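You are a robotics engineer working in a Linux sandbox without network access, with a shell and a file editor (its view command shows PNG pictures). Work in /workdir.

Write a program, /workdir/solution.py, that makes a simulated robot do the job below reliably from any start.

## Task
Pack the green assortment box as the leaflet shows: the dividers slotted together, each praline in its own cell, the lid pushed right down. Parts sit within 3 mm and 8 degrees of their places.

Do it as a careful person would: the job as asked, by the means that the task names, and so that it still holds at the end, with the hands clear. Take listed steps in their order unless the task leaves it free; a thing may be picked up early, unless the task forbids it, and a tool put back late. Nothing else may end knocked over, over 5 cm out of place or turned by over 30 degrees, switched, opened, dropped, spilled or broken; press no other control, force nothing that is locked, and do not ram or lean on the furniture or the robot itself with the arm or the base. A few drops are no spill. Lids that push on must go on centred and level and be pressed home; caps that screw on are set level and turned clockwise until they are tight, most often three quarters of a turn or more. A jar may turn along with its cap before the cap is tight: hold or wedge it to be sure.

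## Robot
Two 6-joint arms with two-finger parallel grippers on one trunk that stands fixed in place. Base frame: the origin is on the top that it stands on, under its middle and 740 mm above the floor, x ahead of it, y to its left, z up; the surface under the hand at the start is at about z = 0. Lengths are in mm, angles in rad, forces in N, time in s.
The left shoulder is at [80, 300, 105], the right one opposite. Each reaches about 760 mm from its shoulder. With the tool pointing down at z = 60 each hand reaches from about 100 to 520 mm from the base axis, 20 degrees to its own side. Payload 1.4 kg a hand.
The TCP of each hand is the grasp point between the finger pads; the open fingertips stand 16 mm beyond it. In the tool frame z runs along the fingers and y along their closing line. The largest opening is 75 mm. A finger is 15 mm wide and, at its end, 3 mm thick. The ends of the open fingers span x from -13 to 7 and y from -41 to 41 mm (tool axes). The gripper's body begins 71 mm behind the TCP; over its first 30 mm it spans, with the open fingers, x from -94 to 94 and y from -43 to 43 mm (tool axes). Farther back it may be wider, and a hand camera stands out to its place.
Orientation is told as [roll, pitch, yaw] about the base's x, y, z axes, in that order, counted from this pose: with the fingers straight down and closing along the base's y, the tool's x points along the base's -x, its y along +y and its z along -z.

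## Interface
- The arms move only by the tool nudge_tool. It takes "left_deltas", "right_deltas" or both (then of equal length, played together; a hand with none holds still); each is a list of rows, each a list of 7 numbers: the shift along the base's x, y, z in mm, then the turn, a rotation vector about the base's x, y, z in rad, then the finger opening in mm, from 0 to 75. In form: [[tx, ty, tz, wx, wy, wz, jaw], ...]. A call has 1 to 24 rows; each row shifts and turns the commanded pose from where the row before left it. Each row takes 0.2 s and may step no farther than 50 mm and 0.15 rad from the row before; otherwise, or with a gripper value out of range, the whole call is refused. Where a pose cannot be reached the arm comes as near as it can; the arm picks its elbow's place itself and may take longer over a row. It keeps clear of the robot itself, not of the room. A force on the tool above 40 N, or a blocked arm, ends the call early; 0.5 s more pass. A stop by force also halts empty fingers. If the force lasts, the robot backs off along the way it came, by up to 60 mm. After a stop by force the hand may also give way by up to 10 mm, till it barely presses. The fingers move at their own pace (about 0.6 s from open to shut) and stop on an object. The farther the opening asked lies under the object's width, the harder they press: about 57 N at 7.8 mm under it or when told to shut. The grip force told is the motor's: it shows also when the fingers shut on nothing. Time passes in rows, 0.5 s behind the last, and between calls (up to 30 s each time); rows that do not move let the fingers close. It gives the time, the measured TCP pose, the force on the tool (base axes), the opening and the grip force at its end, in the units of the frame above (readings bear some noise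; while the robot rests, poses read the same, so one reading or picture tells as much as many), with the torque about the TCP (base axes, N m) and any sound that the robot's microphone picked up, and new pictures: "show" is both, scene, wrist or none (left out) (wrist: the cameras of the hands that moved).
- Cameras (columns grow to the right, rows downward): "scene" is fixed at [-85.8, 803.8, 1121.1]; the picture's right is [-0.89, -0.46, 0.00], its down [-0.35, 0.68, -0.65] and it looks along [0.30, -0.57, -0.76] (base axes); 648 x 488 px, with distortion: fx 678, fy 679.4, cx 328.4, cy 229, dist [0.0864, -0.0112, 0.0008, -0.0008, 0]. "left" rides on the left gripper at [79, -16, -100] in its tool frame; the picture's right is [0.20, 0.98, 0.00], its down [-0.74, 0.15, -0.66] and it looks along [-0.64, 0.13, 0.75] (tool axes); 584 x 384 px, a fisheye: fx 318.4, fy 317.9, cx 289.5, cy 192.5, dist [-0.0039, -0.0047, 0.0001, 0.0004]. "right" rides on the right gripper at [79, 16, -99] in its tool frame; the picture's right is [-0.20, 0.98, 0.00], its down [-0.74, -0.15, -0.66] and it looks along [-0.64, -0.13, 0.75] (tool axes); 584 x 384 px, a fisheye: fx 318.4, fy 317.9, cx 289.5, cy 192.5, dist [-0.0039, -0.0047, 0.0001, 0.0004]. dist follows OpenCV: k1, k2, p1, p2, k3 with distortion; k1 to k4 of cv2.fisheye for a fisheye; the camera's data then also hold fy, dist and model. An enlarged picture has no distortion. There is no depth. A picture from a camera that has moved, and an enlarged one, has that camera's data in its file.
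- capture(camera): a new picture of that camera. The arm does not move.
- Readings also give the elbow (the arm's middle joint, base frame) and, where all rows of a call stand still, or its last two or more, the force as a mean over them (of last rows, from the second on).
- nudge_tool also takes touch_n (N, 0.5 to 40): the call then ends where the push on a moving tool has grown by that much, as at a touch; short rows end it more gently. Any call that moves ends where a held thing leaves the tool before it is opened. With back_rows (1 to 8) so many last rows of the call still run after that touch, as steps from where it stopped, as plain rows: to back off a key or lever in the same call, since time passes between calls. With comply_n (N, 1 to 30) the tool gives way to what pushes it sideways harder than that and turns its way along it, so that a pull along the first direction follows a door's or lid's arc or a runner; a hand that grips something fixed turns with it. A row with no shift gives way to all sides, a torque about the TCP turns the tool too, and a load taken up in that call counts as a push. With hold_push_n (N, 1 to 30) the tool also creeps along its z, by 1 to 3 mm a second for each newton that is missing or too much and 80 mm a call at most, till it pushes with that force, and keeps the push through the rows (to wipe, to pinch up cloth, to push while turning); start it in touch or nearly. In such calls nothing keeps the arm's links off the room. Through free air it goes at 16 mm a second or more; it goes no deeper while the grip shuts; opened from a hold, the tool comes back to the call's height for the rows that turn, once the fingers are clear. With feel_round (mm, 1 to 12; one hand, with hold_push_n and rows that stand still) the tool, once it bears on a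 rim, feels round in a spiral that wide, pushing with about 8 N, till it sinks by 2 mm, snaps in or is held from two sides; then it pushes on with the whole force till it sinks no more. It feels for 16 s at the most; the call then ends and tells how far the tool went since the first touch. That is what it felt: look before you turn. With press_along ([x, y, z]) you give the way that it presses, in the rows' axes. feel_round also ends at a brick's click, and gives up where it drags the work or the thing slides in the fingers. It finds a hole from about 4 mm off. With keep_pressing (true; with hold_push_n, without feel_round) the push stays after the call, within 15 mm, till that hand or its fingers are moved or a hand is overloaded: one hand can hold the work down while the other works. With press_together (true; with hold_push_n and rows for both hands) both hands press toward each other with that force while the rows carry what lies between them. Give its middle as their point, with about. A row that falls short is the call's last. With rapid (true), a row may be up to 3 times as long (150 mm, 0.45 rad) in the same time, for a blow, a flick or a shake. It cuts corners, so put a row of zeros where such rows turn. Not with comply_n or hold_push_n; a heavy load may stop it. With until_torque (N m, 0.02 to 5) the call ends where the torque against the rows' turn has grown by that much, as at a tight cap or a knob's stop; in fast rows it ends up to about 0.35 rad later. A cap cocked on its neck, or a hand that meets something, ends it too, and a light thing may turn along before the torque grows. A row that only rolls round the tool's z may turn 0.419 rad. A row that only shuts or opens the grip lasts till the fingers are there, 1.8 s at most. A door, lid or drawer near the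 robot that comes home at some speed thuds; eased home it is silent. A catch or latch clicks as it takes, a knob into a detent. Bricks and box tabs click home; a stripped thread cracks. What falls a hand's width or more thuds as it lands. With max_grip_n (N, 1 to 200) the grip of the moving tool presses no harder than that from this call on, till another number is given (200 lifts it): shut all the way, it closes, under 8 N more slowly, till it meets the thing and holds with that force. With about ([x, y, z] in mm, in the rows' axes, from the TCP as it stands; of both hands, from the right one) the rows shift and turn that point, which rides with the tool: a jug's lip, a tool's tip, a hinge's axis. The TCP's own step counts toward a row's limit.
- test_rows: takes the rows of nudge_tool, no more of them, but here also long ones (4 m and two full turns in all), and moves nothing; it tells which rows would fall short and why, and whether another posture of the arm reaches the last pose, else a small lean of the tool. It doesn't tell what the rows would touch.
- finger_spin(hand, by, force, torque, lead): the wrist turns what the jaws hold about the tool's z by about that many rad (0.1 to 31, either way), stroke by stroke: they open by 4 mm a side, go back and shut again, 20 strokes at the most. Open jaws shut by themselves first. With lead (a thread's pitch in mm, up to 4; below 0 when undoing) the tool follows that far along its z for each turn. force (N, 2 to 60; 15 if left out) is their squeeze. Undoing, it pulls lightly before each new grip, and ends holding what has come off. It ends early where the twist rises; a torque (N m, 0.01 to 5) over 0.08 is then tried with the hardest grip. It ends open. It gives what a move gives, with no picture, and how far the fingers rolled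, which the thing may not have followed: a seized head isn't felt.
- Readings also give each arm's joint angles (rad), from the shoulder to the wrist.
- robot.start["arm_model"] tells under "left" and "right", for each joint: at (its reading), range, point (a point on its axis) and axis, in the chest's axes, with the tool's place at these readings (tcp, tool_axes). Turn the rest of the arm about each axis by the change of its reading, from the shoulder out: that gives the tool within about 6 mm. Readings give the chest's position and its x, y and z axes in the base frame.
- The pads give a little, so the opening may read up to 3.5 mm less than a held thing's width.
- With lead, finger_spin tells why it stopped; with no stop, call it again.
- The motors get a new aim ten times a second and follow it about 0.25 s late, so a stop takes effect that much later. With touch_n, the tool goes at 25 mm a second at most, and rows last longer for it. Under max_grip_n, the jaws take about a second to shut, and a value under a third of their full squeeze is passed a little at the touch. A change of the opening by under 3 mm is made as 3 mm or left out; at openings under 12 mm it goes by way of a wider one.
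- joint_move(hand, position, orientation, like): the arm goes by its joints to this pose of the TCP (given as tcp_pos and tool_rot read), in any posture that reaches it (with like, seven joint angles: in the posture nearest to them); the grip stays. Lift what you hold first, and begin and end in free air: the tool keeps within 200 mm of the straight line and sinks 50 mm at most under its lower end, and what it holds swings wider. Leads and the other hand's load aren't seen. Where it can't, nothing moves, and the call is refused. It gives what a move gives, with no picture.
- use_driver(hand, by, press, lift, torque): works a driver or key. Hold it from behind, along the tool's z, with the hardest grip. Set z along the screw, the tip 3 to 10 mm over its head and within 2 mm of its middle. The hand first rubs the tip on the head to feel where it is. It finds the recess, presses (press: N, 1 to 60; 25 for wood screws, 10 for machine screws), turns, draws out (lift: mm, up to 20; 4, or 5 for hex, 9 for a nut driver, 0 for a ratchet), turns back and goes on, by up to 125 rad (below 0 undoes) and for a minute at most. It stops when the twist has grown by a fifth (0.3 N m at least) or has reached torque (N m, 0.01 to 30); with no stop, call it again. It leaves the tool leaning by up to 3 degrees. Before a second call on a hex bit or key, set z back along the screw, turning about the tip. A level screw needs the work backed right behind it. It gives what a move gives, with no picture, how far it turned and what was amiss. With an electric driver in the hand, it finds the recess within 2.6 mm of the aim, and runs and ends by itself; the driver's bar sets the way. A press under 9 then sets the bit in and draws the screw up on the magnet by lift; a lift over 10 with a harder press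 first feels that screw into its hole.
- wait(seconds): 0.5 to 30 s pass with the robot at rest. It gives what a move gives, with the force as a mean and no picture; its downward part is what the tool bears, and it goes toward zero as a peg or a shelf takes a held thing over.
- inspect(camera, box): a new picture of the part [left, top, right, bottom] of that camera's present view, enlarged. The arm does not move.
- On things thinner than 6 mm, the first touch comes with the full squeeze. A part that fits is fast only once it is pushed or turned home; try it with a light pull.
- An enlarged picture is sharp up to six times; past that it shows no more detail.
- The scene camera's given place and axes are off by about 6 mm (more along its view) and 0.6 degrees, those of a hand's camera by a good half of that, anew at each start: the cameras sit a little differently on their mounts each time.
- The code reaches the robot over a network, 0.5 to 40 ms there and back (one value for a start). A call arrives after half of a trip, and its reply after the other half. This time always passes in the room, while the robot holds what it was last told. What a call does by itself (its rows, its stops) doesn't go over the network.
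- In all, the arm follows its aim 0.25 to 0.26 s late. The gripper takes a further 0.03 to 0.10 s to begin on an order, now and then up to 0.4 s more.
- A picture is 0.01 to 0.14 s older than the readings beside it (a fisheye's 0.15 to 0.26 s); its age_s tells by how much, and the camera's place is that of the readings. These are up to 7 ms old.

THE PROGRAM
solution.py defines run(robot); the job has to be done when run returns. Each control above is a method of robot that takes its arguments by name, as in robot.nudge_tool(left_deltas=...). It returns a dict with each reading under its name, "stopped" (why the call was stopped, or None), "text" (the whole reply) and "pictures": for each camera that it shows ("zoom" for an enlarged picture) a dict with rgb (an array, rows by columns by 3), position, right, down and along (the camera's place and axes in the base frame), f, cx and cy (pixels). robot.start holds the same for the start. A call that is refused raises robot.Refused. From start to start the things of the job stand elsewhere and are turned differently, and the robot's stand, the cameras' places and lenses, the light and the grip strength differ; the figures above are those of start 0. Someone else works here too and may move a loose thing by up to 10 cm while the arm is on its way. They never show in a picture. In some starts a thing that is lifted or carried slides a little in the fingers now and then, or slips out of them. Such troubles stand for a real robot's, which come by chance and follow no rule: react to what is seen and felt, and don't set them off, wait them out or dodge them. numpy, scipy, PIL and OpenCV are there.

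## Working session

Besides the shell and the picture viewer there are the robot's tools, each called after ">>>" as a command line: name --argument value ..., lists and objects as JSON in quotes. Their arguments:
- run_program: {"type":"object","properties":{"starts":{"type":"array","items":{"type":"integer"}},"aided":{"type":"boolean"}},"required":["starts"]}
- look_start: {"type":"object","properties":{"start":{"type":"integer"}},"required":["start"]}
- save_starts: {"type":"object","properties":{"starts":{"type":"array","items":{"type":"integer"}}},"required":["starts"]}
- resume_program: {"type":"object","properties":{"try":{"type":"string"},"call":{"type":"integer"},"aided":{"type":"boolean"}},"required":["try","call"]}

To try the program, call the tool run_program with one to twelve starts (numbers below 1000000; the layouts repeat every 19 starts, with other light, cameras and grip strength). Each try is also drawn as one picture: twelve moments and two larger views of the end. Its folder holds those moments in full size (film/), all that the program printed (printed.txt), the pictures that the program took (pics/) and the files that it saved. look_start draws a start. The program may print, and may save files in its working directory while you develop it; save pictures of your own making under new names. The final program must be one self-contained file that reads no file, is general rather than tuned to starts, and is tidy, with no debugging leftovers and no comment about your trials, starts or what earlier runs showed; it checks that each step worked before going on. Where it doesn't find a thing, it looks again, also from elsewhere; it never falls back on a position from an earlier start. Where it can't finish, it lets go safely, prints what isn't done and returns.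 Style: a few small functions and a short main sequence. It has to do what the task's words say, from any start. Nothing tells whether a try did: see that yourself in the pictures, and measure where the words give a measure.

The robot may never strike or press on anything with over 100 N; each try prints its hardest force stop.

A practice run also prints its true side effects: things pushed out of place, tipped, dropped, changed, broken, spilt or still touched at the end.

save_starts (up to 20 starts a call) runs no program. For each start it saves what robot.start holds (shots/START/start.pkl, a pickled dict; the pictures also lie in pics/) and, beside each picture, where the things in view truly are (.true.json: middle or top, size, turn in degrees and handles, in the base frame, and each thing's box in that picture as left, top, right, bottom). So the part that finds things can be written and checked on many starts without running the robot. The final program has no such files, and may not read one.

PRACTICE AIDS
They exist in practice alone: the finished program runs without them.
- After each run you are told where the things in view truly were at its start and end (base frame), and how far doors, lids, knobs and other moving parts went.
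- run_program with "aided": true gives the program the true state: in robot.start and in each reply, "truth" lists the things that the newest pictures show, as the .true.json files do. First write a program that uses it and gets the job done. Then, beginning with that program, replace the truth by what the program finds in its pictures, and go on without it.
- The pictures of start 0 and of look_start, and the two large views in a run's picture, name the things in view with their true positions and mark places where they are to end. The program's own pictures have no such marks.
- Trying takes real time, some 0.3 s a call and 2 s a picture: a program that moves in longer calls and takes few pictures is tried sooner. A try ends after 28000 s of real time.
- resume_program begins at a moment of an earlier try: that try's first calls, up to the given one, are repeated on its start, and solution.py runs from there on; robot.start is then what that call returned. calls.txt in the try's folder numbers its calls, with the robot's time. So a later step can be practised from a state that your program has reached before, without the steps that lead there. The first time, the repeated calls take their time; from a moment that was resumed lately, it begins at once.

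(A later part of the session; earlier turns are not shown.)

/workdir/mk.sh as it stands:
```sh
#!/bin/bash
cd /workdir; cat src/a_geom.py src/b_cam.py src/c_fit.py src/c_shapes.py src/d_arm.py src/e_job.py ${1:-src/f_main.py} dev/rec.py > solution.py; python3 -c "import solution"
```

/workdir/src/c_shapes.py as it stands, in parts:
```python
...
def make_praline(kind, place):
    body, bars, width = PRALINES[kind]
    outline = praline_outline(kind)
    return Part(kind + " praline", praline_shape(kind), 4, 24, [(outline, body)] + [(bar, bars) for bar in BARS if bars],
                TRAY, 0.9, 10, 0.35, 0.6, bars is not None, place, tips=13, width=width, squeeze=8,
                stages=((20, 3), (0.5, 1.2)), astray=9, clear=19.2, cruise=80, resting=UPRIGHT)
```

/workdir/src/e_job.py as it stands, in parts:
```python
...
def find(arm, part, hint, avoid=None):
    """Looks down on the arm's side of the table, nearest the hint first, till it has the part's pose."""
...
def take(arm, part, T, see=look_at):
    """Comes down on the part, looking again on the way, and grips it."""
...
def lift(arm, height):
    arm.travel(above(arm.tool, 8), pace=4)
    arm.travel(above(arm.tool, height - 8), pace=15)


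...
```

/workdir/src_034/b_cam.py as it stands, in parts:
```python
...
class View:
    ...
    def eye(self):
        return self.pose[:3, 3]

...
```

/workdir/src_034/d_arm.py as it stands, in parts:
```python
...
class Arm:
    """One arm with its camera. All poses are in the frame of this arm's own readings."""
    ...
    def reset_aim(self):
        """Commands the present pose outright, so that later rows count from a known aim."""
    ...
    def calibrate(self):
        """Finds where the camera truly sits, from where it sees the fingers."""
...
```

```bash
cd /workdir && ls runs | tr '\n' ' ' | fold -w 200; echo; grep -l "^.*cyc " runs/*/full.txt | tr '\n' ' '; echo; grep -h "cyc " $(grep -l "cyc " runs/*/full.txt | tail -3) | cut -c1-420; grep -n "width\|squeeze" src/c_shapes.py
```

```text
002_start7 003_start7 004_start10 004_start14 004_start16 004_start6 005_start0 006_start0 007_start0 008_start0 009_start1 010_start14 011_start11 012_start3 013_start3 014_start3 015_start2 015_star
t3 016_start11 016_start3 017_start3 017_start5 018_start1 018_start12 018_start3 019_start0 019_start1 019_start3 019_start4 020_start0 020_start1 020_start3 020_start4 021_start0 021_start3 021_star
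t4 021_start6 022_start0 022_start2 022_start3 022_start4 022_start5 022_start7 022_start8 022_start9 023_start1 023_start10 023_start11 023_start12 023_start13 023_start14 023_start15 023_start16 023
_start17 023_start18 023_start9 024_start1 025_start14 026_start1 027_start1 028_start10 028_start12 028_start14 029_start12 029_start14 030_start1 030_start10 030_start12 030_start14 031_start1 031_s
tart12 031_start14 031_start18 032_start1 032_start13 032_start17 032_start18 032_start3 032_start4 032_start6 032_start8 033_start1 033_start38 033_start40 033_start43 033_start45 033_start47 033_sta
rt48 033_start49 033_start50 033_start52 033_start53 033_start54 034_start47 034_start57 034_start59 034_start61 034_start62 034_start63 034_start64 034_start65 034_start66 034_start67 034_start68 034
_start69 
runs/029_start12/full.txt runs/029_start14/full.txt runs/030_start1/full.txt runs/030_start10/full.txt runs/030_start12/full.txt runs/030_start14/full.txt runs/031_start1/full.txt runs/031_start12/full.txt runs/031_start14/full.txt runs/031_start18/full.txt 
cyc 4 8 raspberry [hold -2.2/10] 11.1>-2.2/10 10.8>-2.4/7 10.6>-2.7/10 9.1>-2.9/11 12.0>-2.4/7 10.6>-2.7/10 10.2>-2.7/7 12.2>-2.7/6 [hold -2.6/6] 11.3>-2.6/6 11.5>-2.9/8 11.1>-2.9/8 10.0>-3.3/11 8.8>-2.7/7 10.2>-3.3/10
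cyc 4 8 white [hold -3.3/8] 10.7>-3.5/8(15) 10.5>-3.3/8
cyc 4 8 dark [hold -2.0/9] 8.6>-2.0/10 9.8>-1.9/7 10.2>-1.7/6 11.3>-1.9/7 10.0>-1.7/6 12.4>-1.7/6 10.4>-1.7/5 10.4>-1.7/6 [hold -1.9/7] 11.5>-1.9/8 11.3>-2.0/8 10.9>-2.2/11 9.8>-1.9/8 10.0>-1.7/6 11.5>-2.0/10 9.8>-2.2/11 10.7>-2.0/9
cyc 4 8 orange [hold -2.4/10] 11.1>-2.4/10 11.6>-2.2/8 9.8>-1.9/7 10.2>-1.9/6 11.3>-2.2/10 9.6>-1.9/7 12.2>-2.1/7 10.0>-1.9/6 [hold -2.1/8] 12.2>-2.1/8 11.1>-2.4/10 9.6>-1.9/6 12.2>-1.9/6 10.2>-1.7/5 9.3>-1.7/5 9.3>-2.1/7 11.1>-2.4/10
cyc 4 8 violet [hold -1.6/5] 10.7>-1.6/5 10.5>-2.1/9 9.9>-1.8/7 11.2>-2.1/10 11.7>-2.1/8 10.8>-2.3/11 11.7>-2.1/9 9.9>-1.8/7 [hold -2.3/10] 11.2>-2.3/10 8.7>-2.1/8 8.9>-1.9/9 9.9>-1.8/6 11.2>-2.3/10 10.7>-2.5/7 9.6>-2.5/6 10.7>-2.8/9
cyc 4 8 raspberry [hold -2.4/10] 11.2>-2.4/10 10.7>-2.4/10 10.7>-2.9/8 9.1>-3.1/10 11.8>-2.9/7
cyc 4 8 white [hold -2.1/7] 11.1>-2.1/7 11.1>-2.1/7 9.0>-2.1/7 9.0>-2.1/7 10.8>-2.5/10 11.5>-2.3/8 11.7>-1.8/6 12.2>-2.1/7 [hold -1.8/6] 9.9>-1.8/6 9.2>-2.1/7 12.0>-1.8/6 11.1>-2.1/7 12.0>-1.8/6 11.1>-2.5/9 10.6>-2.3/7 10.8>-2.5/10
cyc 4 8 dark [hold -2.4/10] 8.0>-2.4/10 9.8>-1.9/7 9.1>-1.7/6 12.1>-1.9/8 8.9>-1.7/6 9.1>-1.7/6 10.3>-2.1/9 9.8>-1.9/6 [hold -2.1/10] 11.2>-2.1/10 10.7>-2.1/8 11.0>-2.1/8 11.0>-2.4/10 9.8>-1.9/7 8.9>-2.1/7 8.9>-1.9/6 10.0>-1.7/6
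cyc 4 8 orange [hold -2.5/9] 11.0>-2.5/8 10.6>-3.0/6 9.9>-3.5/10
cyc 4 8 violet [hold -2.8/8] 10.6>-2.8/8 11.3>-2.8/8 12.2>-2.3/7 8.5>-2.5/8 11.5>-2.8/8 10.4>-3.0/10 11.0>-2.5/7 9.4>-3.0/10 [hold -3.2/8] 10.1>-3.2/8 10.8>-3.2/8
cyc 4 8 raspberry [hold -2.0/10] 11.2>-2.0/10 10.9>-2.4/9 10.5>-2.7/10 9.5>-2.0/7 11.9>-2.0/6 9.9>-2.0/6 9.9>-2.0/5 12.2>-2.0/7 [hold -2.7/10] 10.9>-2.7/10 11.6>-2.4/8 10.5>-2.7/10 10.5>-2.7/9 9.2>-2.4/7 10.5>-2.7/10 11.2>-2.4/7 11.6>-2.4/6
cyc 4 8 white [hold -2.1/10] 10.5>-2.1/10 11.9>-2.1/8 10.8>-2.1/10 10.8>-2.1/10 9.8>-1.7/7 10.2>-1.7/6 9.1>-1.7/8 10.2>-2.1/10 [hold -2.1/10] 9.8>-2.1/9(16) 10.8>-2.1/9 9.8>-1.7/7 11.2>-2.1/10 8.8>-1.7/6 10.2>-1.7/6 11.5>-1.7/8 9.1>-1.7/7
cyc 4 8 dark [hold -2.2/10] 11.0>-2.2/10 9.7>-1.9/7 10.0>-1.6/6 9.3>-1.9/8 9.0>-1.9/8 11.0>-2.2/10 9.7>-1.9/7 10.0>-1.9/6 [hold -1.6/6] 10.3>-1.6/5 11.4>-2.2/10 9.7>-2.9/8(16) 12.0>-2.9/6 10.3>-3.3/10
cyc 4 8 orange [hold -2.5/10] 10.7>-2.5/10 10.4>-2.2/8 8.7>-1.9/6 9.0>-2.2/7 10.0>-1.9/6 11.1>-2.5/9 9.7>-2.2/8 10.7>-2.5/10 [hold -1.9/6] 9.4>-1.9/6 9.0>-2.2/8 11.1>-2.5/10 10.4>-2.2/8 11.7>-2.2/8 9.7>-1.9/6 11.1>-2.5/9 9.7>-2.2/7
cyc 4 8 violet [hold -2.3/11] 11.0>-2.3/11 9.6>-1.9/7 10.0>-1.6/6 10.3>-1.6/6 9.3>-1.9/8 10.0>-1.6/6 11.3>-1.9/8 12.0>-1.9/8 [hold -1.9/8] 9.0>-1.9/8 11.0>-2.3/10 11.7>-1.9/8 11.0>-2.3/11 10.7>-2.3/9 9.6>-1.9/7 11.0>-2.3/9 9.6>-1.9/7
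96:PRALINES = {    # colours of the body and of the bars on it, and the width between the fingers
132:    width: float = 0        # between the fingers
133:    squeeze: float = 0      # N
170:                tips=11, width=3, squeeze=12)
176:                place=flat(z=FLOOR), tips=LID_TOP + 2.5, width=16, squeeze=25, stages=((19.5, 0.8), (14, 2.8)))
183:                width=2.2, squeeze=20, stages=((19.5, 0.8), (14, 2.8), (6, 2.8), (1, 2.8)))
187:    body, bars, width = PRALINES[kind]
190:                TRAY, 0.9, 10, 0.35, 0.6, bars is not None, place, tips=13, width=width, squeeze=8,
```

```bash
cd /workdir && cat src/c_shapes.py; cat dev/rec.py
```

```text
# ---------------------------------------------------------------- the parts

LID_TOP = 31.9


def ring(half_x, half_y, z):
    return np.array([[half_x, half_y, z], [-half_x, half_y, z], [-half_x, -half_y, z], [half_x, -half_y, z]])


def sides(corners):
    return [(corners[k - 1], corners[k]) for k in range(len(corners))]


def box_shape():
    rings = [ring(63.5, 44.46, 0), ring(63.5, 44.46, 4.15), ring(59.15, 40.15, 4.15), ring(59.15, 40.15, 20.15),
             ring(58.15, 39.15, 21.15), ring(56.73, 37.63, 21.15), ring(56.13, 37.03, 20.55), ring(56.13, 37.03, 4.2)]
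    walls = [np.vstack([r[[k - 1, k]] for r in rings[2:]]) for k in range(4)]
    uprights = [edge for k in (0, 2, 6) for edge in zip(rings[k], rings[k + 1])]
    return Shape([np.vstack(rings[:2])] + walls, sum(map(sides, rings), uprights))


FINGER = [(16, -5.3, 6.7, -0.05, 2.85), (-10.4, -27.4, 6.7, 0.65, 7.6), (-30, -45.6, 7.1, 2.1, 15.4),
          (-47.5, -61.5, 7, 3.1, 23), (-75, -72, 10, 3, 33)]


def finger_shape(gap):
    """Both fingers and the gripper's body in the tool frame, with the edges of the fingers' ends."""
    solids, edges = [np.vstack([ring(22, 48, -68), ring(22, 48, -100)]) - [3, 0, 0]], []
    for way in (1, -1):
        rings = [np.array([(x, way * (gap / 2 + y), z) for x, y in ((x0, y0), (x1, y0), (x1, y1), (x0, y1))])
                 for z, x0, x1, y0, y1 in FINGER]
        solids += [np.vstack(pair) for pair in zip(rings, rings[1:])]
        edges += sides(rings[0]) + [*zip(rings[0], rings[1]), *zip(rings[1], rings[2])]
    return Shape(solids, edges, density=4)


def lid_shape():
    foot, top = ring(63, 43.85, 0), ring(63, 43.85, LID_TOP)
    bow = [(a * x, y, LID_TOP + z) for x, z in ((23, 0), (29, 5), (29, 14), (21, 19)) for a in (1, -1) for y in (9, -9)]
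    ribbon = [((a * x0, b * y0, z0), (a * x1, b * y1, LID_TOP)) for a in (1, -1) for b in (1, -1)
              for x0, y0, z0, x1, y1 in ((63, 6.13, 0, 63, 6.13), (30, 6.13, LID_TOP, 63, 6.13),
                                         (6.13, 43.85, 0, 6.13, 43.85), (6.13, 10, LID_TOP, 6.13, 43.85))]
    return Shape([np.vstack([foot, top]), np.array(bow)], sides(foot) + sides(top) + [*zip(foot, top)] + ribbon)


def divider_shape(long, foot=0.0):
    """A divider from the height foot up: the long one has two notches above, the short one has one below."""
    def mirror(points):
        return [(-x, z) for x, z in points[::-1]]

    def faces(points):
        return [np.array([(x, y, z) for x, z in points]) for y in (-1.1, 1.1)]

    if long:
        half = [(55.5, foot), (55.5, 17), (21.85, 17), (20.42, 15), (20.42, 8.45), (17.78, 8.45), (17.78, 15), (16.35, 17)]
        pieces = [half[1:5] + [(55.5, 8.45)], half[5:] + mirror(half[5:]), [half[0], (55.5, 8.45), (-55.5, 8.45), (-55.5, foot)]]
    else:
        half = [(1.3, 8.6), (1.3, foot), (36.5, foot), (36.5, 17)]
        pieces = [half + [(1.3, 17)], [(36.5, 17), (36.5, 8.6), (-36.5, 8.6), (-36.5, 17)]]
    front, back = faces(half + mirror(half))
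    solids = [np.vstack(faces(piece)) for piece in pieces + [mirror(pieces[0])]]
    return Shape(solids, sides(front) + sides(back) + [*zip(front, back)], tint=np.array([-0.7, 1.7, -1]))


def praline_outline(kind):
    def circle(count):
        return np.exp(2j * np.pi * np.arange(count) / count)

    def rounded(corners, radius, count):
        bend = np.exp(1j * np.pi / len(corners) * np.linspace(-1, 1, count))
        return (corners[:, None] * (1 + radius / abs(corners[0]) * bend)).ravel()

    turn = np.angle(circle(24))
    points = {
        "dark": rounded((8.95 + 8.95j) * circle(4), 3.05, 4),
        "white": circle(32) * (12.75 + 0.7 * (circle(32) ** 8).real),
        "raspberry": 13 * np.sin(turn) ** 3 + 0.8125j * (np.cos(np.outer(turn, range(5))) @ [2.5, 13, -5, -2, -1]),
        "pistachio": rounded(11.95 * circle(6), 1.75, 2),
        "orange": 13 * circle(24),
        "violet": 14.5 * np.cos(turn) + 11.5j * np.sin(turn),
    }[kind]
    return np.c_[points.real, points.imag]


def praline_shape(kind):
    foot, top = (np.insert(praline_outline(kind), 2, z, axis=1) for z in (0, 23.75))
    bars = [] if kind == "raspberry" else [np.linspace(*edge, 8) for bar in BARS for edge in sides(bar)[::2]]
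    marks = [piece for line in bars for piece in zip(line, line[1:])] + [edge for bar in BARS for edge in sides(bar)[1::2] if bars]
    return Shape([np.vstack([foot, top])], sides(foot) + sides(top) + marks, [*zip(foot, top)], 1.5)


TABLE, WOOD, TRAY, SHADE = (195, 190, 185), (190, 150, 95), (180, 175, 165), (40, 48, 38)
GREEN, PINK, GOLD, BROWN, CREAM = (75, 95, 75), (205, 150, 160), (185, 160, 55), (55, 38, 30), (205, 205, 190)
PRALINES = {    # colours of the body and of the bars on it, and the width between the fingers
    "dark": (BROWN, GOLD, 24), "white": ((235, 235, 220), (150, 140, 130), 26.9),
    "raspberry": ((165, 45, 50), None, 23.8), "pistachio": ((130, 160, 75), CREAM, 25.7),
    "orange": ((190, 120, 30), BROWN, 26), "violet": ((115, 80, 155), CREAM, 23)}
BARS = [np.array([(x + side + 2.05 * end, 7.1 * end, 24.3) for side, end in ((-.73, -1), (.73, -1), (.73, 1), (-.73, 1))])
        for x in (-4.5, 0, 4.5)]
FLOOR, PITCH, CRUISE = 4.2, 38.2, 112

# How far a pose may be from its guess: three shifts in mm, three turns in rad.
LOOSE = (7, 7, 7, .06, .06, .08)
LEVEL = (6, 6, 5, .022, .028, .03)
CLOSE = (3, 3, 3, .025, .025, .03)
PINCHED = (4, 3, 4, .025, .09, .03)
SAGGING = (.6, .6, 3, .02, .03, .02)
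ASKEW = (5, 5, 5, .06, .06, .16)
UPRIGHT = (5, 5, 1.5, .012, .012, .16)
STANDING = (5, 5, 1.5, .005, .005, .08)


@dataclass(eq=False)
class Part:
    """A thing of the job. Its frame is at the middle of its underside."""
    name: str
    shape: Shape
    base: float             # height at which it stands before it is packed
    top: float              # height of the face that the sketch shows
    patches: list           # the sketch: outlines with their colours,
    ground: tuple           # on this colour,
    grain: float            # at so many mm a pixel
    yaw_step: float         # degrees between the turns at which the sketch is tried
    edge_weight: float
    enough: float           # share of its edges that a picture has to show
    symmetric: bool = True
    place: np.ndarray = None    # its pose in the box
    tips: float = 0         # height of the fingertips when they grip it
    grips: tuple = ((0, 0, 0), (0, 0, np.pi))   # where the fingers may take it, and how turned
    width: float = 0        # between the fingers
    squeeze: float = 0      # N
    stages: tuple = ()      # heights over its place at which it is looked at, with the misfit allowed there
    astray: float = 2.8     # the misfit at which it has missed its place
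    clear: float = 0        # height over the box's floor that the fingertips keep
    cruise: float = CRUISE  # height at which the hand carries it
    resting: tuple = ASKEW  # how it may lie in the box
    contents: list = field(default_factory=list)
    seen: dict = field(default_factory=dict)    # last pose by each arm's own readings

    def sketch(self):
        """A picture of it from above, with what it holds."""
        half = (abs(self.patches[0][0][:, :2]).max(0) / self.grain).astype(int) + 5
        image = np.full((*(8 * half[::-1] + 4), 3), self.ground, np.uint8)
        patches = self.patches + [(ring(56, 37, 0), SHADE)] * bool(self.contents)
        for part in self.contents:
            outline, colour = part.patches[0]
            patches.append((outline[:, :2] @ part.place[:2, :2].T + part.place[:2, 3], colour))
        for outline, colour in patches:
            cv2.fillPoly(image, [np.int32((outline[:, :2] / self.grain + half + 0.5) * 4)], colour)
        return cv2.GaussianBlur(cv2.resize(image, None, fx=0.25, fy=0.25, interpolation=cv2.INTER_AREA), (0, 0), 0.7)

    def off_colour(self, view, T):
        """For a praline: by how much the top of the one at T is nearer to another kind's colour than to its own."""
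        def hue(colour, light):
            log = np.log((colour + 0.03) / (light + 0.03))
            return unit(np.r_[log - 0.75 * log.mean(), 0.33])

        if "praline" not in self.name:
            return 0
        top = sample(view.soft, view.pixels(apply(T, np.vstack([ring(r, 0.7 * r, 24) for r in (3, 6.5, 7.5, 8.5)]))))
        seen = hue(np.median(top, axis=0), np.percentile(view.soft, 70, axis=(0, 1)))
        likeness = {kind: seen @ hue(*np.divide([PRALINES[kind][0], TRAY], 255)) for kind in PRALINES}
        return max(likeness.values()) - likeness[self.name.split()[0]]


def make_box():
    return Part("box", box_shape(), 0, 14, [(ring(63, 45, 0), GREEN)], TABLE, 2.5, 8, 0.2, 0.4,
                tips=11, width=3, squeeze=12)


def make_lid():
    patches = [(ring(63, 44, 0), GREEN), (ring(63, 6, 0), PINK), (ring(6, 44, 0), PINK), (ring(29, 9, 0), PINK)]
    return Part("lid", lid_shape(), 10, LID_TOP, patches, (160, 140, 115), 2, 6, 1.0, 0.5,
                place=flat(z=FLOOR), tips=LID_TOP + 2.5, width=16, squeeze=25, stages=((19.5, 0.8), (14, 2.8)))


def make_divider(long, place):
    return Part("long divider" if long else "short divider", divider_shape(long), 5, 13,
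                [(ring(55.5 if long else 36.5, 2.5, 0), GOLD)], WOOD, 1.5, 4, 0, 0.5,
                place=place, tips=8.5, grips=((18 * (not long), 0, 0), (-18 * (not long), 0, np.pi)),
                width=2.2, squeeze=20, stages=((19.5, 0.8), (14, 2.8), (6, 2.8), (1, 2.8)))


def make_praline(kind, place):
    body, bars, width = PRALINES[kind]
    outline = praline_outline(kind)
    return Part(kind + " praline", praline_shape(kind), 4, 24, [(outline, body)] + [(bar, bars) for bar in BARS if bars],
                TRAY, 0.9, 10, 0.35, 0.6, bars is not None, place, tips=13, width=width, squeeze=8,
                stages=((20, 3), (0.5, 1.2)), astray=9, clear=19.2, cruise=80, resting=UPRIGHT)
import pickle, time, traceback, sys, io
np.set_printoptions(precision=2,suppress=True,linewidth=170)
DBG={'n':0,'ims':[],'r':None}
def d6(x): return np.r_[x[:3],np.degrees(x[3:])].round(1)
def note(kind,*a):
    r=DBG['r']; tag=f'[{len(r.log)-1}]'
    if kind=='look': a[1].idx=DBG['n']; a[1].side=a[0].side; DBG['n']+=1
    elif kind=='parts': DBG.setdefault('parts',{})[round((a[0]+a[1])/2,6)]=a
    elif kind=='fit':
        shape,guess,T,views,q,att=a
        print(tag,'fit',len(shape.points),[getattr(v,'idx',-1) for v in views],'q %.2f'%q,'(%.2f %.2f)'%DBG.get('parts',{}).get(round(q,6),(0,0)),'tries',att+1,'d',d6(six_of(inv(guess)@T)),'at',T[:3,3].round())
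        for v in views:
            k,_,o=contour(shape,T,v); DBG['ims'].append((getattr(v,'idx',-1),q,v.pixels(apply(T,shape.points[k])).astype(np.float32),o))
        DBG.setdefault('fits',[]).append((len(shape.points),guess,T,q,[(getattr(v,'idx',-1),v.pose,[(len(s.points),t,m) for s,t,m in v.screens]) for v in views]))
    elif kind=='stopped': print(tag,'STOPPED',a[0].reply['stopped'],[l[:150] for l in a[0].reply['text'].split('\n') if 'reach' in l],a[0].tool[:3,3],'gap',a[0].gap)
    elif kind=='gripped': A=a[0]; print(tag,'gripped',a[1].name,'gap',A.gap,'F',A.reply[A.side+'_grasp_force'],'held err',d6(six_of(a[2]@A.held)))
    elif kind=='inbox':
        A,P,T=a; print(tag,'in box' if A.load else 'FINAL '+P.name,None if T is None else d6(six_of(inv(P.place@(HALF_TURN if (inv(P.place)@T)[0,0]<0 else np.eye(4)))@T)),'held',d6(six_of(A.held@DOWN@(HALF_TURN if (A.held@DOWN)[0,0]<0 else np.eye(4)))),'F',A.reply[A.side+'_contact_force'],'gap',A.gap)
    elif kind=='colour': print(tag,'colour',a[0],[(k,float(v)) for k,v in sorted(a[1].items(),key=lambda x:x[1])[:2]])
    elif kind=='final': print(tag,'FINAL',a[0].name,None if a[1] is None else d6(six_of(inv(a[2])@a[1])))
    else: print(tag,kind,*[round(x,2) if isinstance(x,float) else x for x in a])
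class Rec:
    def __init__(s,robot):
        s.r=robot; s.log=[('start',{},robot.start)]; s.start=robot.start; s.Refused=robot.Refused; DBG['r']=s
    def __getattr__(s,n):
        f=getattr(s.r,n)
        def g(**k):
            o=f(**k); s.log.append((n,k,o))
            for l in o['text'].split('\n'):
                if any(w in l for w in ('sound','heard','thud','click','slid','left the','reach')): print(f'[{len(s.log)-1}] TEXT',l[:200])
            return o
        return g
    def save(s): pickle.dump(s.log,open('log.pkl','wb')); pickle.dump((DBG['ims'],DBG.get('fits')),open('fits.pkl','wb'))
_run=run
def run(robot):
    r=Rec(robot); out=sys.stdout; buf=sys.stdout=io.StringIO()
    try: _run(r)
    except Exception: print(traceback.format_exc()[-700:])
    r.save(); sys.stdout=out; open('full.txt','w').write(buf.getvalue()); print('\n'.join(l[:140] for l in buf.getvalue().split('\n') if any(w in l for w in ('RETRY','Trouble','Error','one:','WEDGED')))[-600:])
```

```bash
cd /workdir && cat > dev/m_grip2.py <<'EOF'


def run(robot):
    arm = Arm(robot, "right"); arm.calibrate()
    def go(jaws, **k):
        return robot.nudge_tool(right_deltas=[[0, 0, 0, 0, 0, 0, float(j)] for j in jaws], **k)
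    for k, kind in enumerate(("raspberry", "white", "dark", "orange", "violet", "pistachio")):
        part = make_praline(kind, np.eye(4)); w = part.width
        T = find(arm, part, np.array([280, -255.]))
        real = arm.fingers
        class Stop(Exception): pass
        def stop(*a): raise Stop
        arm.fingers = stop
        try: take(arm, part, T)
        except Stop: pass
        except Setback: arm.fingers = real; lift(arm, 30); continue
        arm.fingers = real
        out = []
        for d in (1, 1.5, 2, 2.5, 3, 3.5):
            for cap in (200, 8, 200, 8):
                a = go([w + 9.6], max_grip_n=200)
                o = go([w - d], max_grip_n=cap)
                o2 = go([w - d] * 2)
                out.append('%sd%.1f c%d: %.1f>%.1f/%.1f>%.1f/%.1f %.1fs' % ('\n   ' * (len(out) % 4 == 0), d, cap, a['right_finger_gap'] - w, o['right_finger_gap'] - w, o['right_grasp_force'], o2['right_finger_gap'] - w, o2['right_grasp_force'], o['time'] - a['time']))
        print('cyc', kind, ' | '.join(out))
        go([w + 11] * 3, max_grip_n=200); arm.jaw = w + 11; arm.reset_aim(); lift(arm, 30)
EOF
./mk.sh dev/m_grip2.py
```

```text
(no output)
```

>>> run_program --starts '[12,14]' --aided true

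```text
start 12: the program ran to its end; ended at 615 s after 575 calls; force stops 0; side effects: wj dark broken; wj white broken; wj raspberry broken; wj orange broken; wj violet broken; picture: runs/035_start12/film.png
truly, at the start (base frame, mm): assortment box middle [304.0, 2.0, 11.0], turned -47.0 degrees; long divider middle [297.0, 266.0, 14.0], turned -100.0 degrees; short divider middle [219.0, 280.0, 14.0], turned -100.0 degrees; short divider middle [258.0, 273.0, 14.0], turned -100.0 degrees; dark praline middle [339.0, -245.0, 16.0], turned -62.0 degrees; white praline middle [273.0, -185.0, 16.0], turned -130.0 degrees; raspberry praline middle [339.0, -305.0, 16.0], turned -45.0 degrees; pistachio praline middle [273.0, -305.0, 16.0], turned -96.0 degrees; orange praline middle [339.0, -185.0, 16.0], turned -79.0 degrees; violet praline middle [273.0, -245.0, 16.0], turned -113.0 degrees; assortment box lid middle [403.0, 298.0, 34.0], turned -161.0 degrees; divider rack middle [292.0, 267.0, 5.0], turned -100.0 degrees; praline tray middle [306.0, -245.0, 4.0], turned -90.0 degrees; leaflet middle [568.0, -22.0, 133.0], turned -90.0 degrees
truly, at the end (base frame, mm): assortment box middle [304.0, 2.0, 11.0], turned -47.0 degrees; long divider middle [297.0, 266.0, 14.0], turned -100.0 degrees; short divider middle [219.0, 280.0, 14.0], turned -100.0 degrees; short divider middle [258.0, 273.0, 14.0], turned -100.0 degrees; dark praline middle [306.0, -231.0, 16.0], turned -60.0 degrees; white praline middle [274.0, -185.0, 16.0], turned -129.0 degrees; raspberry praline middle [340.0, -304.0, 16.0], turned -44.0 degrees; pistachio praline middle [275.0, -305.0, 16.0], turned -96.0 degrees; orange praline middle [340.0, -185.0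, 16.0], turned -79.0 degrees; violet praline middle [272.0, -247.0, 16.0], turned -111.0 degrees; assortment box lid middle [403.0, 298.0, 34.0], turned -161.0 degrees; praline tray middle [306.0, -245.0, 4.0], turned -90.0 degrees; divider rack middle [292.0, 267.0, 5.0], turned -100.0 degrees; leaflet middle [568.0, -22.0, 133.0], turned -90.0 degrees

start 14: the program ran to its end; ended at 621 s after 594 calls; force stops 0; side effects: wj dark broken; wj white broken; wj raspberry broken; wj orange broken; wj violet broken; picture: runs/035_start14/film.png
truly, at the start (base frame, mm): assortment box middle [227.0, 57.0, 11.0], turned 171.0 degrees; long divider middle [296.0, 286.0, 14.0], turned -70.0 degrees; short divider middle [221.0, 259.0, 14.0], turned -70.0 degrees; short divider middle [259.0, 272.0, 14.0], turned -70.0 degrees; dark praline middle [338.0, -241.0, 16.0], turned -63.0 degrees; white praline middle [273.0, -181.0, 16.0], turned -131.0 degrees; raspberry praline middle [338.0, -301.0, 16.0], turned -46.0 degrees; pistachio praline middle [272.0, -301.0, 16.0], turned -97.0 degrees; orange praline middle [339.0, -181.0, 16.0], turned -80.0 degrees; violet praline middle [273.0, -241.0, 16.0], turned -114.0 degrees; assortment box lid middle [354.0, 306.0, 35.0], turned -70.0 degrees; divider rack middle [292.0, 284.0, 5.0], turned -70.0 degrees; praline tray middle [305.0, -241.0, 4.0], turned -91.0 degrees; leaflet middle [544.0, -122.0, 133.0], turned -82.0 degrees
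truly, at the end (base frame, mm): assortment box middle [227.0, 57.0, 11.0], turned 171.0 degrees; long divider middle [296.0, 286.0, 14.0], turned -70.0 degrees; short divider middle [221.0, 259.0, 14.0], turned -70.0 degrees; short divider middle [259.0, 272.0, 14.0], turned -70.0 degrees; dark praline middle [339.0, -242.0, 16.0], turned -62.0 degrees; white praline middle [273.0, -180.0, 16.0], turned -130.0 degrees; raspberry praline middle [337.0, -302.0, 16.0], turned -45.0 degrees; pistachio praline middle [272.0, -301.0, 16.0], turned -96.0 degrees; orange praline middle [338.0, -181.0, 16.0], turned -80.0 degrees; violet praline middle [272.0, -240.0, 16.0], turned -114.0 degrees; assortment box lid middle [354.0, 306.0, 35.0], turned -70.0 degrees; praline tray middle [305.0, -241.0, 4.0], turned -91.0 degrees; divider rack middle [292.0, 284.0, 5.0], turned -70.0 degrees; leaflet middle [544.0, -122.0, 133.0], turned -82.0 degrees
```

```bash
cd /workdir && for s in 12 14; do grep -A6 "^cyc" runs/035_start$s/full.txt | cut -c1-200; done
```

```text
cyc raspberry 
   d1.0 c200: 9.1>-0.9/0.1>-0.9/0.0 1.7s | d1.0 c8: 9.1>-0.9/0.0>-0.9/0.0 1.1s | d1.0 c200: 9.1>-0.9/0.1>-0.9/0.2 0.9s | d1.0 c8: 9.1>-0.9/0.1>-0.9/0.2 1.1s | 
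   d1.5 c200: 9.1>-1.8/0.0>-1.8/0.0 0.7s | d1.5 c8: 9.1>-2.6/0.1>-2.6/0.1 1.1s | d1.5 c200: 9.5>-1.5/0.0>-1.5/0.1 0.7s | d1.5 c8: 9.5>-0.6/0.1>-0.6/0.1 1.3s | 
   d2.0 c200: 9.5>-1.5/0.1>-1.5/0.0 0.9s | d2.0 c8: 9.5>-0.6/0.2>-0.6/0.0 1.3s | d2.0 c200: 9.5>-1.5/0.0>-1.5/0.0 0.9s | d2.0 c8: 9.5>-2.7/0.1>-2.7/0.0 1.5s | 
   d2.5 c200: 9.1>-2.7/0.1>-2.7/0.0 0.9s | d2.5 c8: 9.1>-2.7/0.2>-2.7/0.1 1.4s | d2.5 c200: 9.1>-2.7/0.1>-2.7/0.0 1.0s | d2.5 c8: 9.3>-2.7/0.0>-2.7/0.1 1.2s | 
   d3.0 c200: 9.3>-2.7/0.1>-2.7/0.0 1.0s | d3.0 c8: 9.3>-3.6/0.1>-3.6/0.1 1.4s | d3.0 c200: 9.3>-2.7/0.0>-2.7/0.1 1.0s | d3.0 c8: 9.3>-3.6/0.1>-3.6/0.1 1.4s | 
   d3.5 c200: 9.3>-3.6/0.1>-3.6/0.0 0.9s | d3.5 c8: 9.3>-3.6/0.0>-3.6/0.1 1.4s | d3.5 c200: 9.3>-3.6/0.0>-3.6/0.1 0.9s | d3.5 c8: 9.3>-3.6/0.0>-3.6/0.1 1.3s
--
cyc white 
   d1.0 c200: 10.2>-2.1/7.6>-2.1/7.3 1.2s | d1.0 c8: 10.0>-1.9/5.6>-1.9/6.0 1.6s | d1.0 c200: 9.3>-2.1/7.2>-2.1/7.4 1.2s | d1.0 c8: 10.0>-1.9/6.4>-1.9/6.0 1.6s | 
   d1.5 c200: 9.3>-1.2/3.2>-1.2/3.0 1.2s | d1.5 c8: 9.8>-1.9/0.1>-1.9/0.0 2.1s | d1.5 c200: 10.2>-1.9/0.0>-1.9/0.0 0.9s | d1.5 c8: 10.2>0.1/0.0>0.1/0.2 1.3s | 
   d2.0 c200: 10.2>-1.9/0.0>-1.9/0.1 0.9s | d2.0 c8: 10.2>-1.9/0.0>-1.9/0.1 1.1s | d2.0 c200: 10.2>-1.9/0.1>-1.9/0.0 0.9s | d2.0 c8: 10.2>-3.0/0.1>-3.0/0.0 1.3s | 
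   d2.5 c200: 10.2>-3.0/0.0>-3.0/0.0 0.9s | d2.5 c8: 10.2>-3.0/0.0>-3.0/0.0 1.3s | d2.5 c200: 10.2>-3.0/0.1>-3.0/0.1 0.9s | d2.5 c8: 10.2>-3.0/0.2>-3.0/0.0 1.3s | 
   d3.0 c200: 10.2>-3.0/0.1>-3.0/0.0 1.0s | d3.0 c8: 10.2>-1.5/0.0>-1.5/0.1 1.3s | d3.0 c200: 9.5>-3.5/0.1>-3.5/0.0 1.0s | d3.0 c8: 9.5>-2.4/0.0>-2.4/0.1 1.4s | 
   d3.5 c200: 9.5>-3.5/0.1>-3.5/0.0 1.0s | d3.5 c8: 9.5>-3.5/0.1>-3.5/0.1 1.4s | d3.5 c200: 9.5>-3.5/0.0>-3.5/0.1 1.0s | d3.5 c8: 9.5>-3.5/0.1>-3.5/0.1 1.3s
--
cyc dark 
   d1.0 c200: 10.0>-0.6/1.9>-0.6/2.4 0.9s | d1.0 c8: 9.5>-1.9/8.4>-1.9/8.5 1.1s | d1.0 c200: 10.0>-0.8/1.2>-0.8/1.8 5.5s | d1.0 c8: 9.3>-5.3/27.1>-0.8/0.0 1.1s | 
   d1.5 c200: 9.3>-1.7/0.0>-1.7/0.2 0.9s | d1.5 c8: 9.3>-0.8/0.2>-0.8/0.0 1.1s | d1.5 c200: 9.3>-1.7/0.0>-1.7/0.1 1.0s | d1.5 c8: 9.3>-0.8/0.1>-0.8/0.0 1.1s | 
   d2.0 c200: 9.3>-1.7/0.0>-1.7/0.0 1.0s | d2.0 c8: 9.3>-0.8/0.0>-0.8/0.0 1.4s | d2.0 c200: 9.3>-1.7/0.1>-1.7/0.0 1.0s | d2.0 c8: 9.3>-2.8/0.0>-2.8/0.1 1.2s | 
   d2.5 c200: 9.3>-2.8/0.1>-2.8/0.1 1.0s | d2.5 c8: 9.3>-0.8/0.0>-0.8/0.1 1.4s | d2.5 c200: 9.3>-2.8/0.1>-2.8/0.1 0.9s | d2.5 c8: 9.3>-0.8/0.1>-0.8/0.1 1.3s | 
   d3.0 c200: 9.3>-2.8/0.1>-2.8/0.0 0.9s | d3.0 c8: 9.3>-2.6/0.0>-2.6/0.1 1.1s | d3.0 c200: 9.5>-2.6/0.1>-2.6/0.1 0.7s | d3.0 c8: 9.5>-3.7/0.1>-3.7/0.1 1.3s | 
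   d3.5 c200: 9.5>-3.7/0.1>-3.7/0.1 0.9s | d3.5 c8: 9.5>-3.7/0.1>-3.7/0.1 1.3s | d3.5 c200: 9.5>-3.7/0.0>-3.7/0.0 0.9s | d3.5 c8: 9.5>-2.6/0.0>-2.6/0.0 1.3s
--
cyc orange 
   d1.0 c200: 10.0>-1.0/0.1>-1.0/0.0 1.5s | d1.0 c8: 10.2>0.1/0.0>0.1/0.0 1.4s | d1.0 c200: 10.2>-1.0/0.1>-1.0/0.1 1.0s | d1.0 c8: 10.2>0.1/0.2>0.1/0.1 1.4s | 
   d1.5 c200: 10.2>-1.9/0.2>-1.9/0.0 1.1s | d1.5 c8: 10.2>0.1/0.0>0.1/0.0 1.3s | d1.5 c200: 10.2>-1.9/0.1>-1.9/0.0 0.9s | d1.5 c8: 10.2>-1.9/0.0>-1.9/0.1 1.1s | 
   d2.0 c200: 10.2>-1.9/0.0>-1.9/0.1 0.9s | d2.0 c8: 10.2>-3.0/0.0>-3.0/0.0 1.3s | d2.0 c200: 10.2>-1.9/0.1>-1.9/0.1 1.1s | d2.0 c8: 10.2>-3.0/0.1>-3.0/0.1 1.3s | 
   d2.5 c200: 10.2>-3.0/0.0>-3.0/0.1 0.9s | d2.5 c8: 10.2>-3.0/0.0>-3.0/0.0 1.3s | d2.5 c200: 10.2>-3.0/0.1>-3.0/0.1 0.9s | d2.5 c8: 10.2>-3.0/0.1>-3.0/0.1 1.3s | 
   d3.0 c200: 10.2>-3.0/0.1>-3.0/0.0 0.9s | d3.0 c8: 10.2>-1.9/0.0>-1.9/0.1 1.5s | d3.0 c200: 10.2>-3.0/0.0>-3.0/0.0 0.9s | d3.0 c8: 10.2>-3.0/0.1>-3.0/0.0 1.4s | 
   d3.5 c200: 10.2>-3.9/0.0>-3.9/0.1 1.0s | d3.5 c8: 10.2>-1.9/0.1>-1.9/0.0 1.4s | d3.5 c200: 9.3>-3.9/0.0>-3.9/0.1 1.0s | d3.5 c8: 9.3>-3.9/0.1>-3.9/0.0 1.4s
--
cyc violet 
   d1.0 c200: 9.9>-0.7/1.6>-0.7/1.5 1.0s | d1.0 c8: 9.2>-1.9/7.7>-1.9/8.2 1.2s | d1.0 c200: 9.9>-0.7/1.9>-0.7/1.5 5.6s | d1.0 c8: 9.2>-1.9/8.2>-1.9/7.9 1.2s | 
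   d1.5 c200: 10.1>-1.2/3.5>-1.2/3.3 1.0s | d1.5 c8: 9.8>-1.9/6.8>-1.9/7.5 1.6s | d1.5 c200: 9.0>-1.2/3.5>-1.2/3.6 0.7s | d1.5 c8: 9.8>-1.8/7.4>-1.8/7.6 1.5s | 
   d2.0 c200: 9.2>-2.3/0.0>-2.3/0.1 0.9s | d2.0 c8: 9.8>-0.3/0.1>-0.3/0.1 1.3s | d2.0 c200: 9.8>-2.3/0.1>-2.3/0.0 0.9s | d2.0 c8: 9.8>-0.3/0.1>-0.3/0.0 1.3s | 
   d2.5 c200: 9.8>-2.3/0.1>-2.3/0.1 0.7s | d2.5 c8: 9.8>-2.3/0.0>-2.3/0.0 1.3s | d2.5 c200: 9.8>-2.3/0.1>-2.3/0.0 0.9s | d2.5 c8: 9.8>-3.4/0.0>-3.4/0.0 1.3s | 
   d3.0 c200: 9.8>-3.4/0.2>-3.4/0.2 0.9s | d3.0 c8: 9.8>-3.4/0.1>-3.4/0.0 1.3s | d3.0 c200: 9.8>-3.4/0.1>-3.4/0.1 0.9s | d3.0 c8: 9.8>-3.4/0.0>-3.4/0.0 1.4s | 
   d3.5 c200: 9.8>-3.4/0.0>-3.4/0.1 1.0s | d3.5 c8: 9.8>-3.4/0.0>-3.4/0.0 1.4s | d3.5 c200: 9.8>-3.4/0.0>-3.4/0.1 1.0s | d3.5 c8: 9.8>-3.4/0.0>-3.4/0.1 1.4s
--
cyc pistachio 
   d1.0 c200: 9.2>-0.7/0.1>-0.7/0.0 1.0s | d1.0 c8: 9.2>-0.7/0.0>-0.7/0.0 1.2s | d1.0 c200: 9.2>-0.7/0.1>-0.7/0.1 1.0s | d1.0 c8: 9.2>-0.7/0.1>-0.7/0.1 1.2s | 
   d1.5 c200: 9.2>-1.6/0.7>-1.6/0.4 1.0s | d1.5 c8: 9.6>-0.5/0.1>-0.5/0.1 1.4s | d1.5 c200: 9.6>-1.4/0.3>-1.6/0.6 1.0s | d1.5 c8: 9.6>-0.5/0.1>-0.5/0.1 1.3s | 
   d2.0 c200: 9.6>-1.8/4.3>-1.8/4.2 1.0s | d2.0 c8: 9.2>-0.7/0.1>-0.7/0.1 1.3s | d2.0 c200: 9.2>-1.6/1.1>-1.6/1.1 0.7s | d2.0 c8: 9.6>-0.5/0.0>-0.5/0.1 1.3s | 
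   d2.5 c200: 9.6>-1.8/4.0>-1.8/4.0 0.9s | d2.5 c8: 9.2>-2.1/19.9>-2.8/50.1 1.8s | d2.5 c200: 10.1>-1.8/6.2>-1.8/6.4 0.9s | d2.5 c8: 9.2>-0.9/0.0>-0.9/0.0 1.3s | 
   d3.0 c200: 9.2>-1.8/7.2>-1.8/6.8 1.6s | d3.0 c8: 9.2>-1.9/9.8>-1.9/9.5 1.3s | d3.0 c200: 9.9>-1.8/6.2>-1.8/6.3 0.9s | d3.0 c8: 9.2>-1.9/9.5>-1.9/10.2 1.3s | 
   d3.5 c200: 9.9>-1.9/11.0>-1.9/10.8 0.9s | d3.5 c8: 9.9>-1.8/6.5>-1.8/6.5 1.4s | d3.5 c200: 9.2>-1.9/10.1>-1.9/10.2 1.0s | d3.5 c8: 9.9>-2.1/20.8>-1.8/6.8 1.4s
cyc raspberry 
   d1.0 c200: 9.1>-1.0/0.1>-1.0/0.1 1.6s | d1.0 c8: 10.0>-0.1/0.1>-0.1/0.1 1.1s | d1.0 c200: 10.0>-1.0/0.0>-1.0/0.0 1.0s | d1.0 c8: 10.0>-0.1/0.1>-0.1/0.0 1.1s | 
   d1.5 c200: 10.0>-1.0/0.0>-1.0/0.0 0.7s | d1.5 c8: 10.0>-0.1/0.0>-0.1/0.0 1.4s | d1.5 c200: 10.0>-1.0/0.1>-1.0/0.0 0.9s | d1.5 c8: 10.0>-0.1/0.1>-0.1/0.1 1.3s | 
   d2.0 c200: 10.0>-1.9/0.1>-1.9/0.2 0.9s | d2.0 c8: 10.0>-3.1/0.0>-3.1/0.0 1.9s | d2.0 c200: 10.0>-1.9/0.2>-1.9/0.1 0.9s | d2.0 c8: 10.0>-3.1/0.1>-3.1/0.0 1.9s | 
   d2.5 c200: 10.0>-1.9/0.2>-1.9/0.1 0.9s | d2.5 c8: 10.0>-1.9/0.1>-1.9/0.1 1.2s | d2.5 c200: 10.0>-1.9/0.2>-1.9/0.0 0.9s | d2.5 c8: 10.0>-3.1/0.0>-3.1/0.0 1.3s | 
   d3.0 c200: 10.0>-3.1/0.0>-3.1/0.0 0.9s | d3.0 c8: 10.0>-1.9/0.0>-1.9/0.1 1.3s | d3.0 c200: 10.0>-3.1/0.0>-3.1/0.0 0.9s | d3.0 c8: 10.0>-3.1/0.0>-3.1/0.0 1.4s | 
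   d3.5 c200: 10.0>-3.1/0.1>-3.1/0.1 0.9s | d3.5 c8: 10.0>-3.1/0.0>-3.1/0.1 1.3s | d3.5 c200: 10.0>-3.1/0.1>-3.1/0.1 1.0s | d3.5 c8: 10.0>-3.1/0.1>-3.1/0.0 1.3s
--
cyc white 
   d1.0 c200: 9.9>-0.9/1.7>-0.9/1.6 0.9s | d1.0 c8: 9.2>-2.1/7.2>-2.1/7.0 1.1s | d1.0 c200: 9.9>-0.7/1.4>-0.7/1.6 0.9s | d1.0 c8: 9.2>-2.1/6.4>-2.1/6.4 1.2s | 
   d1.5 c200: 9.9>-2.1/6.7>-2.1/7.1 1.1s | d1.5 c8: 9.9>-1.4/3.6>-1.4/3.5 1.1s | d1.5 c200: 9.7>-2.7/11.5>-2.7/11.5 1.1s | d1.5 c8: 9.2>-2.1/6.7>-2.1/6.0 1.1s | 
   d2.0 c200: 9.9>-1.4/3.6>-1.4/3.5 1.0s | d2.0 c8: 9.7>-2.1/5.9>-2.1/6.3 1.6s | d2.0 c200: 9.9>-1.4/3.3>-1.4/3.2 0.9s | d2.0 c8: 9.7>-2.1/6.4>-2.1/5.8 1.5s | 
   d2.5 c200: 9.9>-1.8/5.5>-1.8/6.0 0.9s | d2.5 c8: 10.1>-1.8/5.8>-1.8/5.4 1.3s | d2.5 c200: 9.2>-1.8/5.3>-1.8/5.6 0.9s | d2.5 c8: 9.2>-2.1/6.9>-2.1/7.0 1.5s | 
   d3.0 c200: 9.9>-2.1/5.8>-2.1/6.0 0.9s | d3.0 c8: 9.9>-1.8/5.7>-1.8/5.5 1.6s | d3.0 c200: 10.1>-1.8/5.3>-1.8/5.8 0.9s | d3.0 c8: 9.2>-2.1/6.5>-2.1/6.5 1.5s | 
   d3.5 c200: 9.9>-2.5/9.2>-2.5/8.9 1.1s | d3.5 c8: 9.4>-2.1/13.4>-7.6/12.8 1.4s | d3.5 c200: 9.4>-3.7/0.1>-3.7/0.1 0.9s | d3.5 c8: 9.4>-2.7/0.1>-2.7/0.0 1.1s
--
cyc dark 
   d1.0 c200: 10.0>-0.5/2.0>-0.5/2.4 0.9s | d1.0 c8: 9.4>-1.9/7.5>-1.9/7.9 1.3s | d1.0 c200: 10.0>-0.8/1.2>-0.5/2.1 1.0s | d1.0 c8: 9.4>-1.7/8.8>-1.9/7.5 1.1s | 
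   d1.5 c200: 10.0>-2.1/8.7>-2.1/8.0 1.1s | d1.5 c8: 9.8>-0.1/0.1>-0.1/0.0 1.4s | d1.5 c200: 9.8>-2.1/8.2>-2.1/8.2 1.1s | d1.5 c8: 9.8>-0.1/0.0>-0.1/0.0 1.3s | 
   d2.0 c200: 9.8>-1.5/3.4>-1.5/3.5 1.0s | d2.0 c8: 9.6>-3.5/40.2>-1.7/0.1 1.3s | d2.0 c200: 9.4>-1.7/0.0>-1.7/0.0 0.7s | d2.0 c8: 9.4>-0.5/0.1>-0.5/0.0 1.3s | 
   d2.5 c200: 9.4>-2.6/0.1>-2.6/0.0 0.9s | d2.5 c8: 9.4>-2.6/0.0>-2.6/0.0 1.1s | d2.5 c200: 9.4>-2.6/0.0>-2.6/0.1 0.9s | d2.5 c8: 9.4>-3.5/0.1>-3.5/0.1 1.9s | 
   d3.0 c200: 9.4>-2.6/0.1>-2.6/0.1 0.9s | d3.0 c8: 9.4>-3.5/0.0>-3.5/0.0 1.3s | d3.0 c200: 9.4>-2.6/0.1>-2.6/0.3 0.9s | d3.0 c8: 9.4>-3.5/0.1>-3.5/0.1 1.3s | 
   d3.5 c200: 9.4>-3.5/0.1>-3.5/0.0 1.0s | d3.5 c8: 9.4>-3.5/0.0>-3.5/0.1 1.3s | d3.5 c200: 9.4>-3.5/0.0>-3.5/0.1 0.9s | d3.5 c8: 9.4>-3.5/0.1>-3.5/0.0 1.4s
--
cyc orange 
   d1.0 c200: 10.1>-0.7/1.3>-0.7/1.3 0.9s | d1.0 c8: 9.2>-2.1/6.5>-2.1/6.9 1.1s | d1.0 c200: 9.9>-0.7/2.2>-0.7/1.7 0.9s | d1.0 c8: 9.2>-6.0/22.5>-1.2/0.0 1.1s | 
   d1.5 c200: 9.9>-1.2/0.1>-1.2/0.1 0.9s | d1.5 c8: 9.9>0.0/0.0>0.0/0.1 1.3s | d1.5 c200: 9.9>-1.2/0.1>-1.2/0.1 1.0s | d1.5 c8: 9.9>0.0/0.0>0.0/0.1 1.3s | 
   d2.0 c200: 9.9>-2.1/0.1>-2.1/0.0 0.9s | d2.0 c8: 9.9>-2.1/0.1>-2.1/0.1 1.4s | d2.0 c200: 9.9>-2.1/0.1>-2.1/0.1 0.9s | d2.0 c8: 9.9>-3.0/0.2>-3.0/0.1 1.8s | 
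   d2.5 c200: 9.9>-2.1/0.0>-2.1/0.0 0.9s | d2.5 c8: 9.9>-3.0/0.1>-3.0/0.0 1.4s | d2.5 c200: 9.9>-2.1/0.0>-2.1/0.1 0.9s | d2.5 c8: 9.9>-3.0/0.1>-3.0/0.0 1.3s | 
   d3.0 c200: 9.9>-3.0/0.0>-3.0/0.1 1.0s | d3.0 c8: 9.9>-3.0/0.0>-3.0/0.1 1.3s | d3.0 c200: 9.9>-3.0/0.0>-3.0/0.1 0.9s | d3.0 c8: 9.9>-3.0/0.0>-3.0/0.0 1.4s | 
   d3.5 c200: 9.9>-3.0/0.1>-3.0/0.0 0.9s | d3.5 c8: 9.9>-3.0/0.1>-3.0/0.0 1.3s | d3.5 c200: 10.1>-3.0/0.0>-3.0/0.0 0.9s | d3.5 c8: 10.1>-3.0/0.1>-3.0/0.1 1.3s
--
cyc violet 
   d1.0 c200: 9.9>-0.7/1.2>-0.7/1.7 0.9s | d1.0 c8: 9.2>0.5/0.1>0.5/0.0 1.1s | d1.0 c200: 9.4>-2.1/7.6>-2.1/7.1 1.2s | d1.0 c8: 9.9>0.0/0.0>0.0/0.1 1.3s | 
   d1.5 c200: 9.9>-2.1/7.5>-2.1/8.0 1.1s | d1.5 c8: 9.9>0.0/0.0>0.0/0.0 1.3s | d1.5 c200: 9.9>-2.1/8.0>-2.1/7.6 0.9s | d1.5 c8: 9.9>0.0/0.0>0.0/0.0 1.3s | 
   d2.0 c200: 9.9>-1.4/3.6>-1.4/3.8 0.9s | d2.0 c8: 9.7>-2.1/6.9>-2.1/7.0 1.6s | d2.0 c200: 9.9>-1.4/3.6>-1.4/3.4 0.9s | d2.0 c8: 9.7>-1.8/6.5>-1.8/6.8 1.5s | 
   d2.5 c200: 10.1>-1.8/5.6>-1.8/6.0 0.9s | d2.5 c8: 9.2>-2.1/8.0>-2.1/7.8 1.5s | d2.5 c200: 9.9>-2.3/8.7>-2.3/9.0 1.1s | d2.5 c8: 9.9>-1.8/12.4>-2.3/0.1 1.2s | 
   d3.0 c200: 9.7>-3.4/0.1>-3.4/0.1 0.9s | d3.0 c8: 9.7>-3.4/0.2>-3.4/0.1 1.3s | d3.0 c200: 9.7>-3.4/0.0>-3.4/0.0 1.0s | d3.0 c8: 9.7>-3.4/0.0>-3.4/0.2 1.3s | 
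   d3.5 c200: 9.7>-3.4/0.1>-3.4/0.0 0.7s | d3.5 c8: 9.7>-3.4/0.0>-3.4/0.1 1.3s | d3.5 c200: 9.7>-3.4/0.1>-3.4/0.1 1.0s | d3.5 c8: 9.7>-3.4/0.1>-3.4/0.0 1.3s
--
cyc pistachio 
   d1.0 c200: 9.3>-0.6/0.0>-0.6/0.0 0.9s | d1.0 c8: 9.3>-0.6/0.0>-0.6/0.0 1.2s | d1.0 c200: 9.3>-0.6/0.1>-0.6/0.0 0.9s | d1.0 c8: 9.3>-0.6/0.1>-0.6/0.0 1.1s | 
   d1.5 c200: 9.3>-1.5/0.7>-1.5/1.4 0.9s | d1.5 c8: 9.5>-0.4/0.1>-0.4/0.1 1.1s | d1.5 c200: 9.5>-1.5/0.1>-1.5/0.5 0.7s | d1.5 c8: 9.5>-0.4/0.1>-0.4/0.0 1.4s | 
   d2.0 c200: 9.5>-1.8/3.9>-1.8/3.8 0.9s | d2.0 c8: 9.3>-0.6/0.1>-0.6/0.0 1.3s | d2.0 c200: 9.3>-1.5/1.6>-1.5/1.5 5.6s | d2.0 c8: 9.5>-0.4/0.1>-0.4/0.1 1.3s | 
   d2.5 c200: 9.5>-1.8/4.1>-1.8/3.9 0.9s | d2.5 c8: 9.3>-2.2/19.8>-2.9/48.8 1.9s | d2.5 c200: 9.0>-1.8/4.7>-1.8/5.5 1.0s | d2.5 c8: 9.3>-1.8/4.3>-1.8/4.7 1.3s | 
   d3.0 c200: 9.3>-2.0/6.6>-2.0/6.4 1.4s | d3.0 c8: 9.0>-2.0/9.5>-2.0/9.4 1.3s | d3.0 c200: 9.9>-1.8/5.9>-1.8/6.4 0.9s | d3.0 c8: 9.3>-2.0/9.8>-2.0/9.3 1.3s | 
   d3.5 c200: 9.9>-2.0/10.7>-2.0/11.5 1.6s | d3.5 c8: 9.9>-2.0/11.0>-2.0/10.8 2.3s | d3.5 c200: 9.9>-2.0/10.9>-2.0/11.2 1.4s | d3.5 c8: 9.9>-2.0/6.4>-2.0/5.8 1.3s
```

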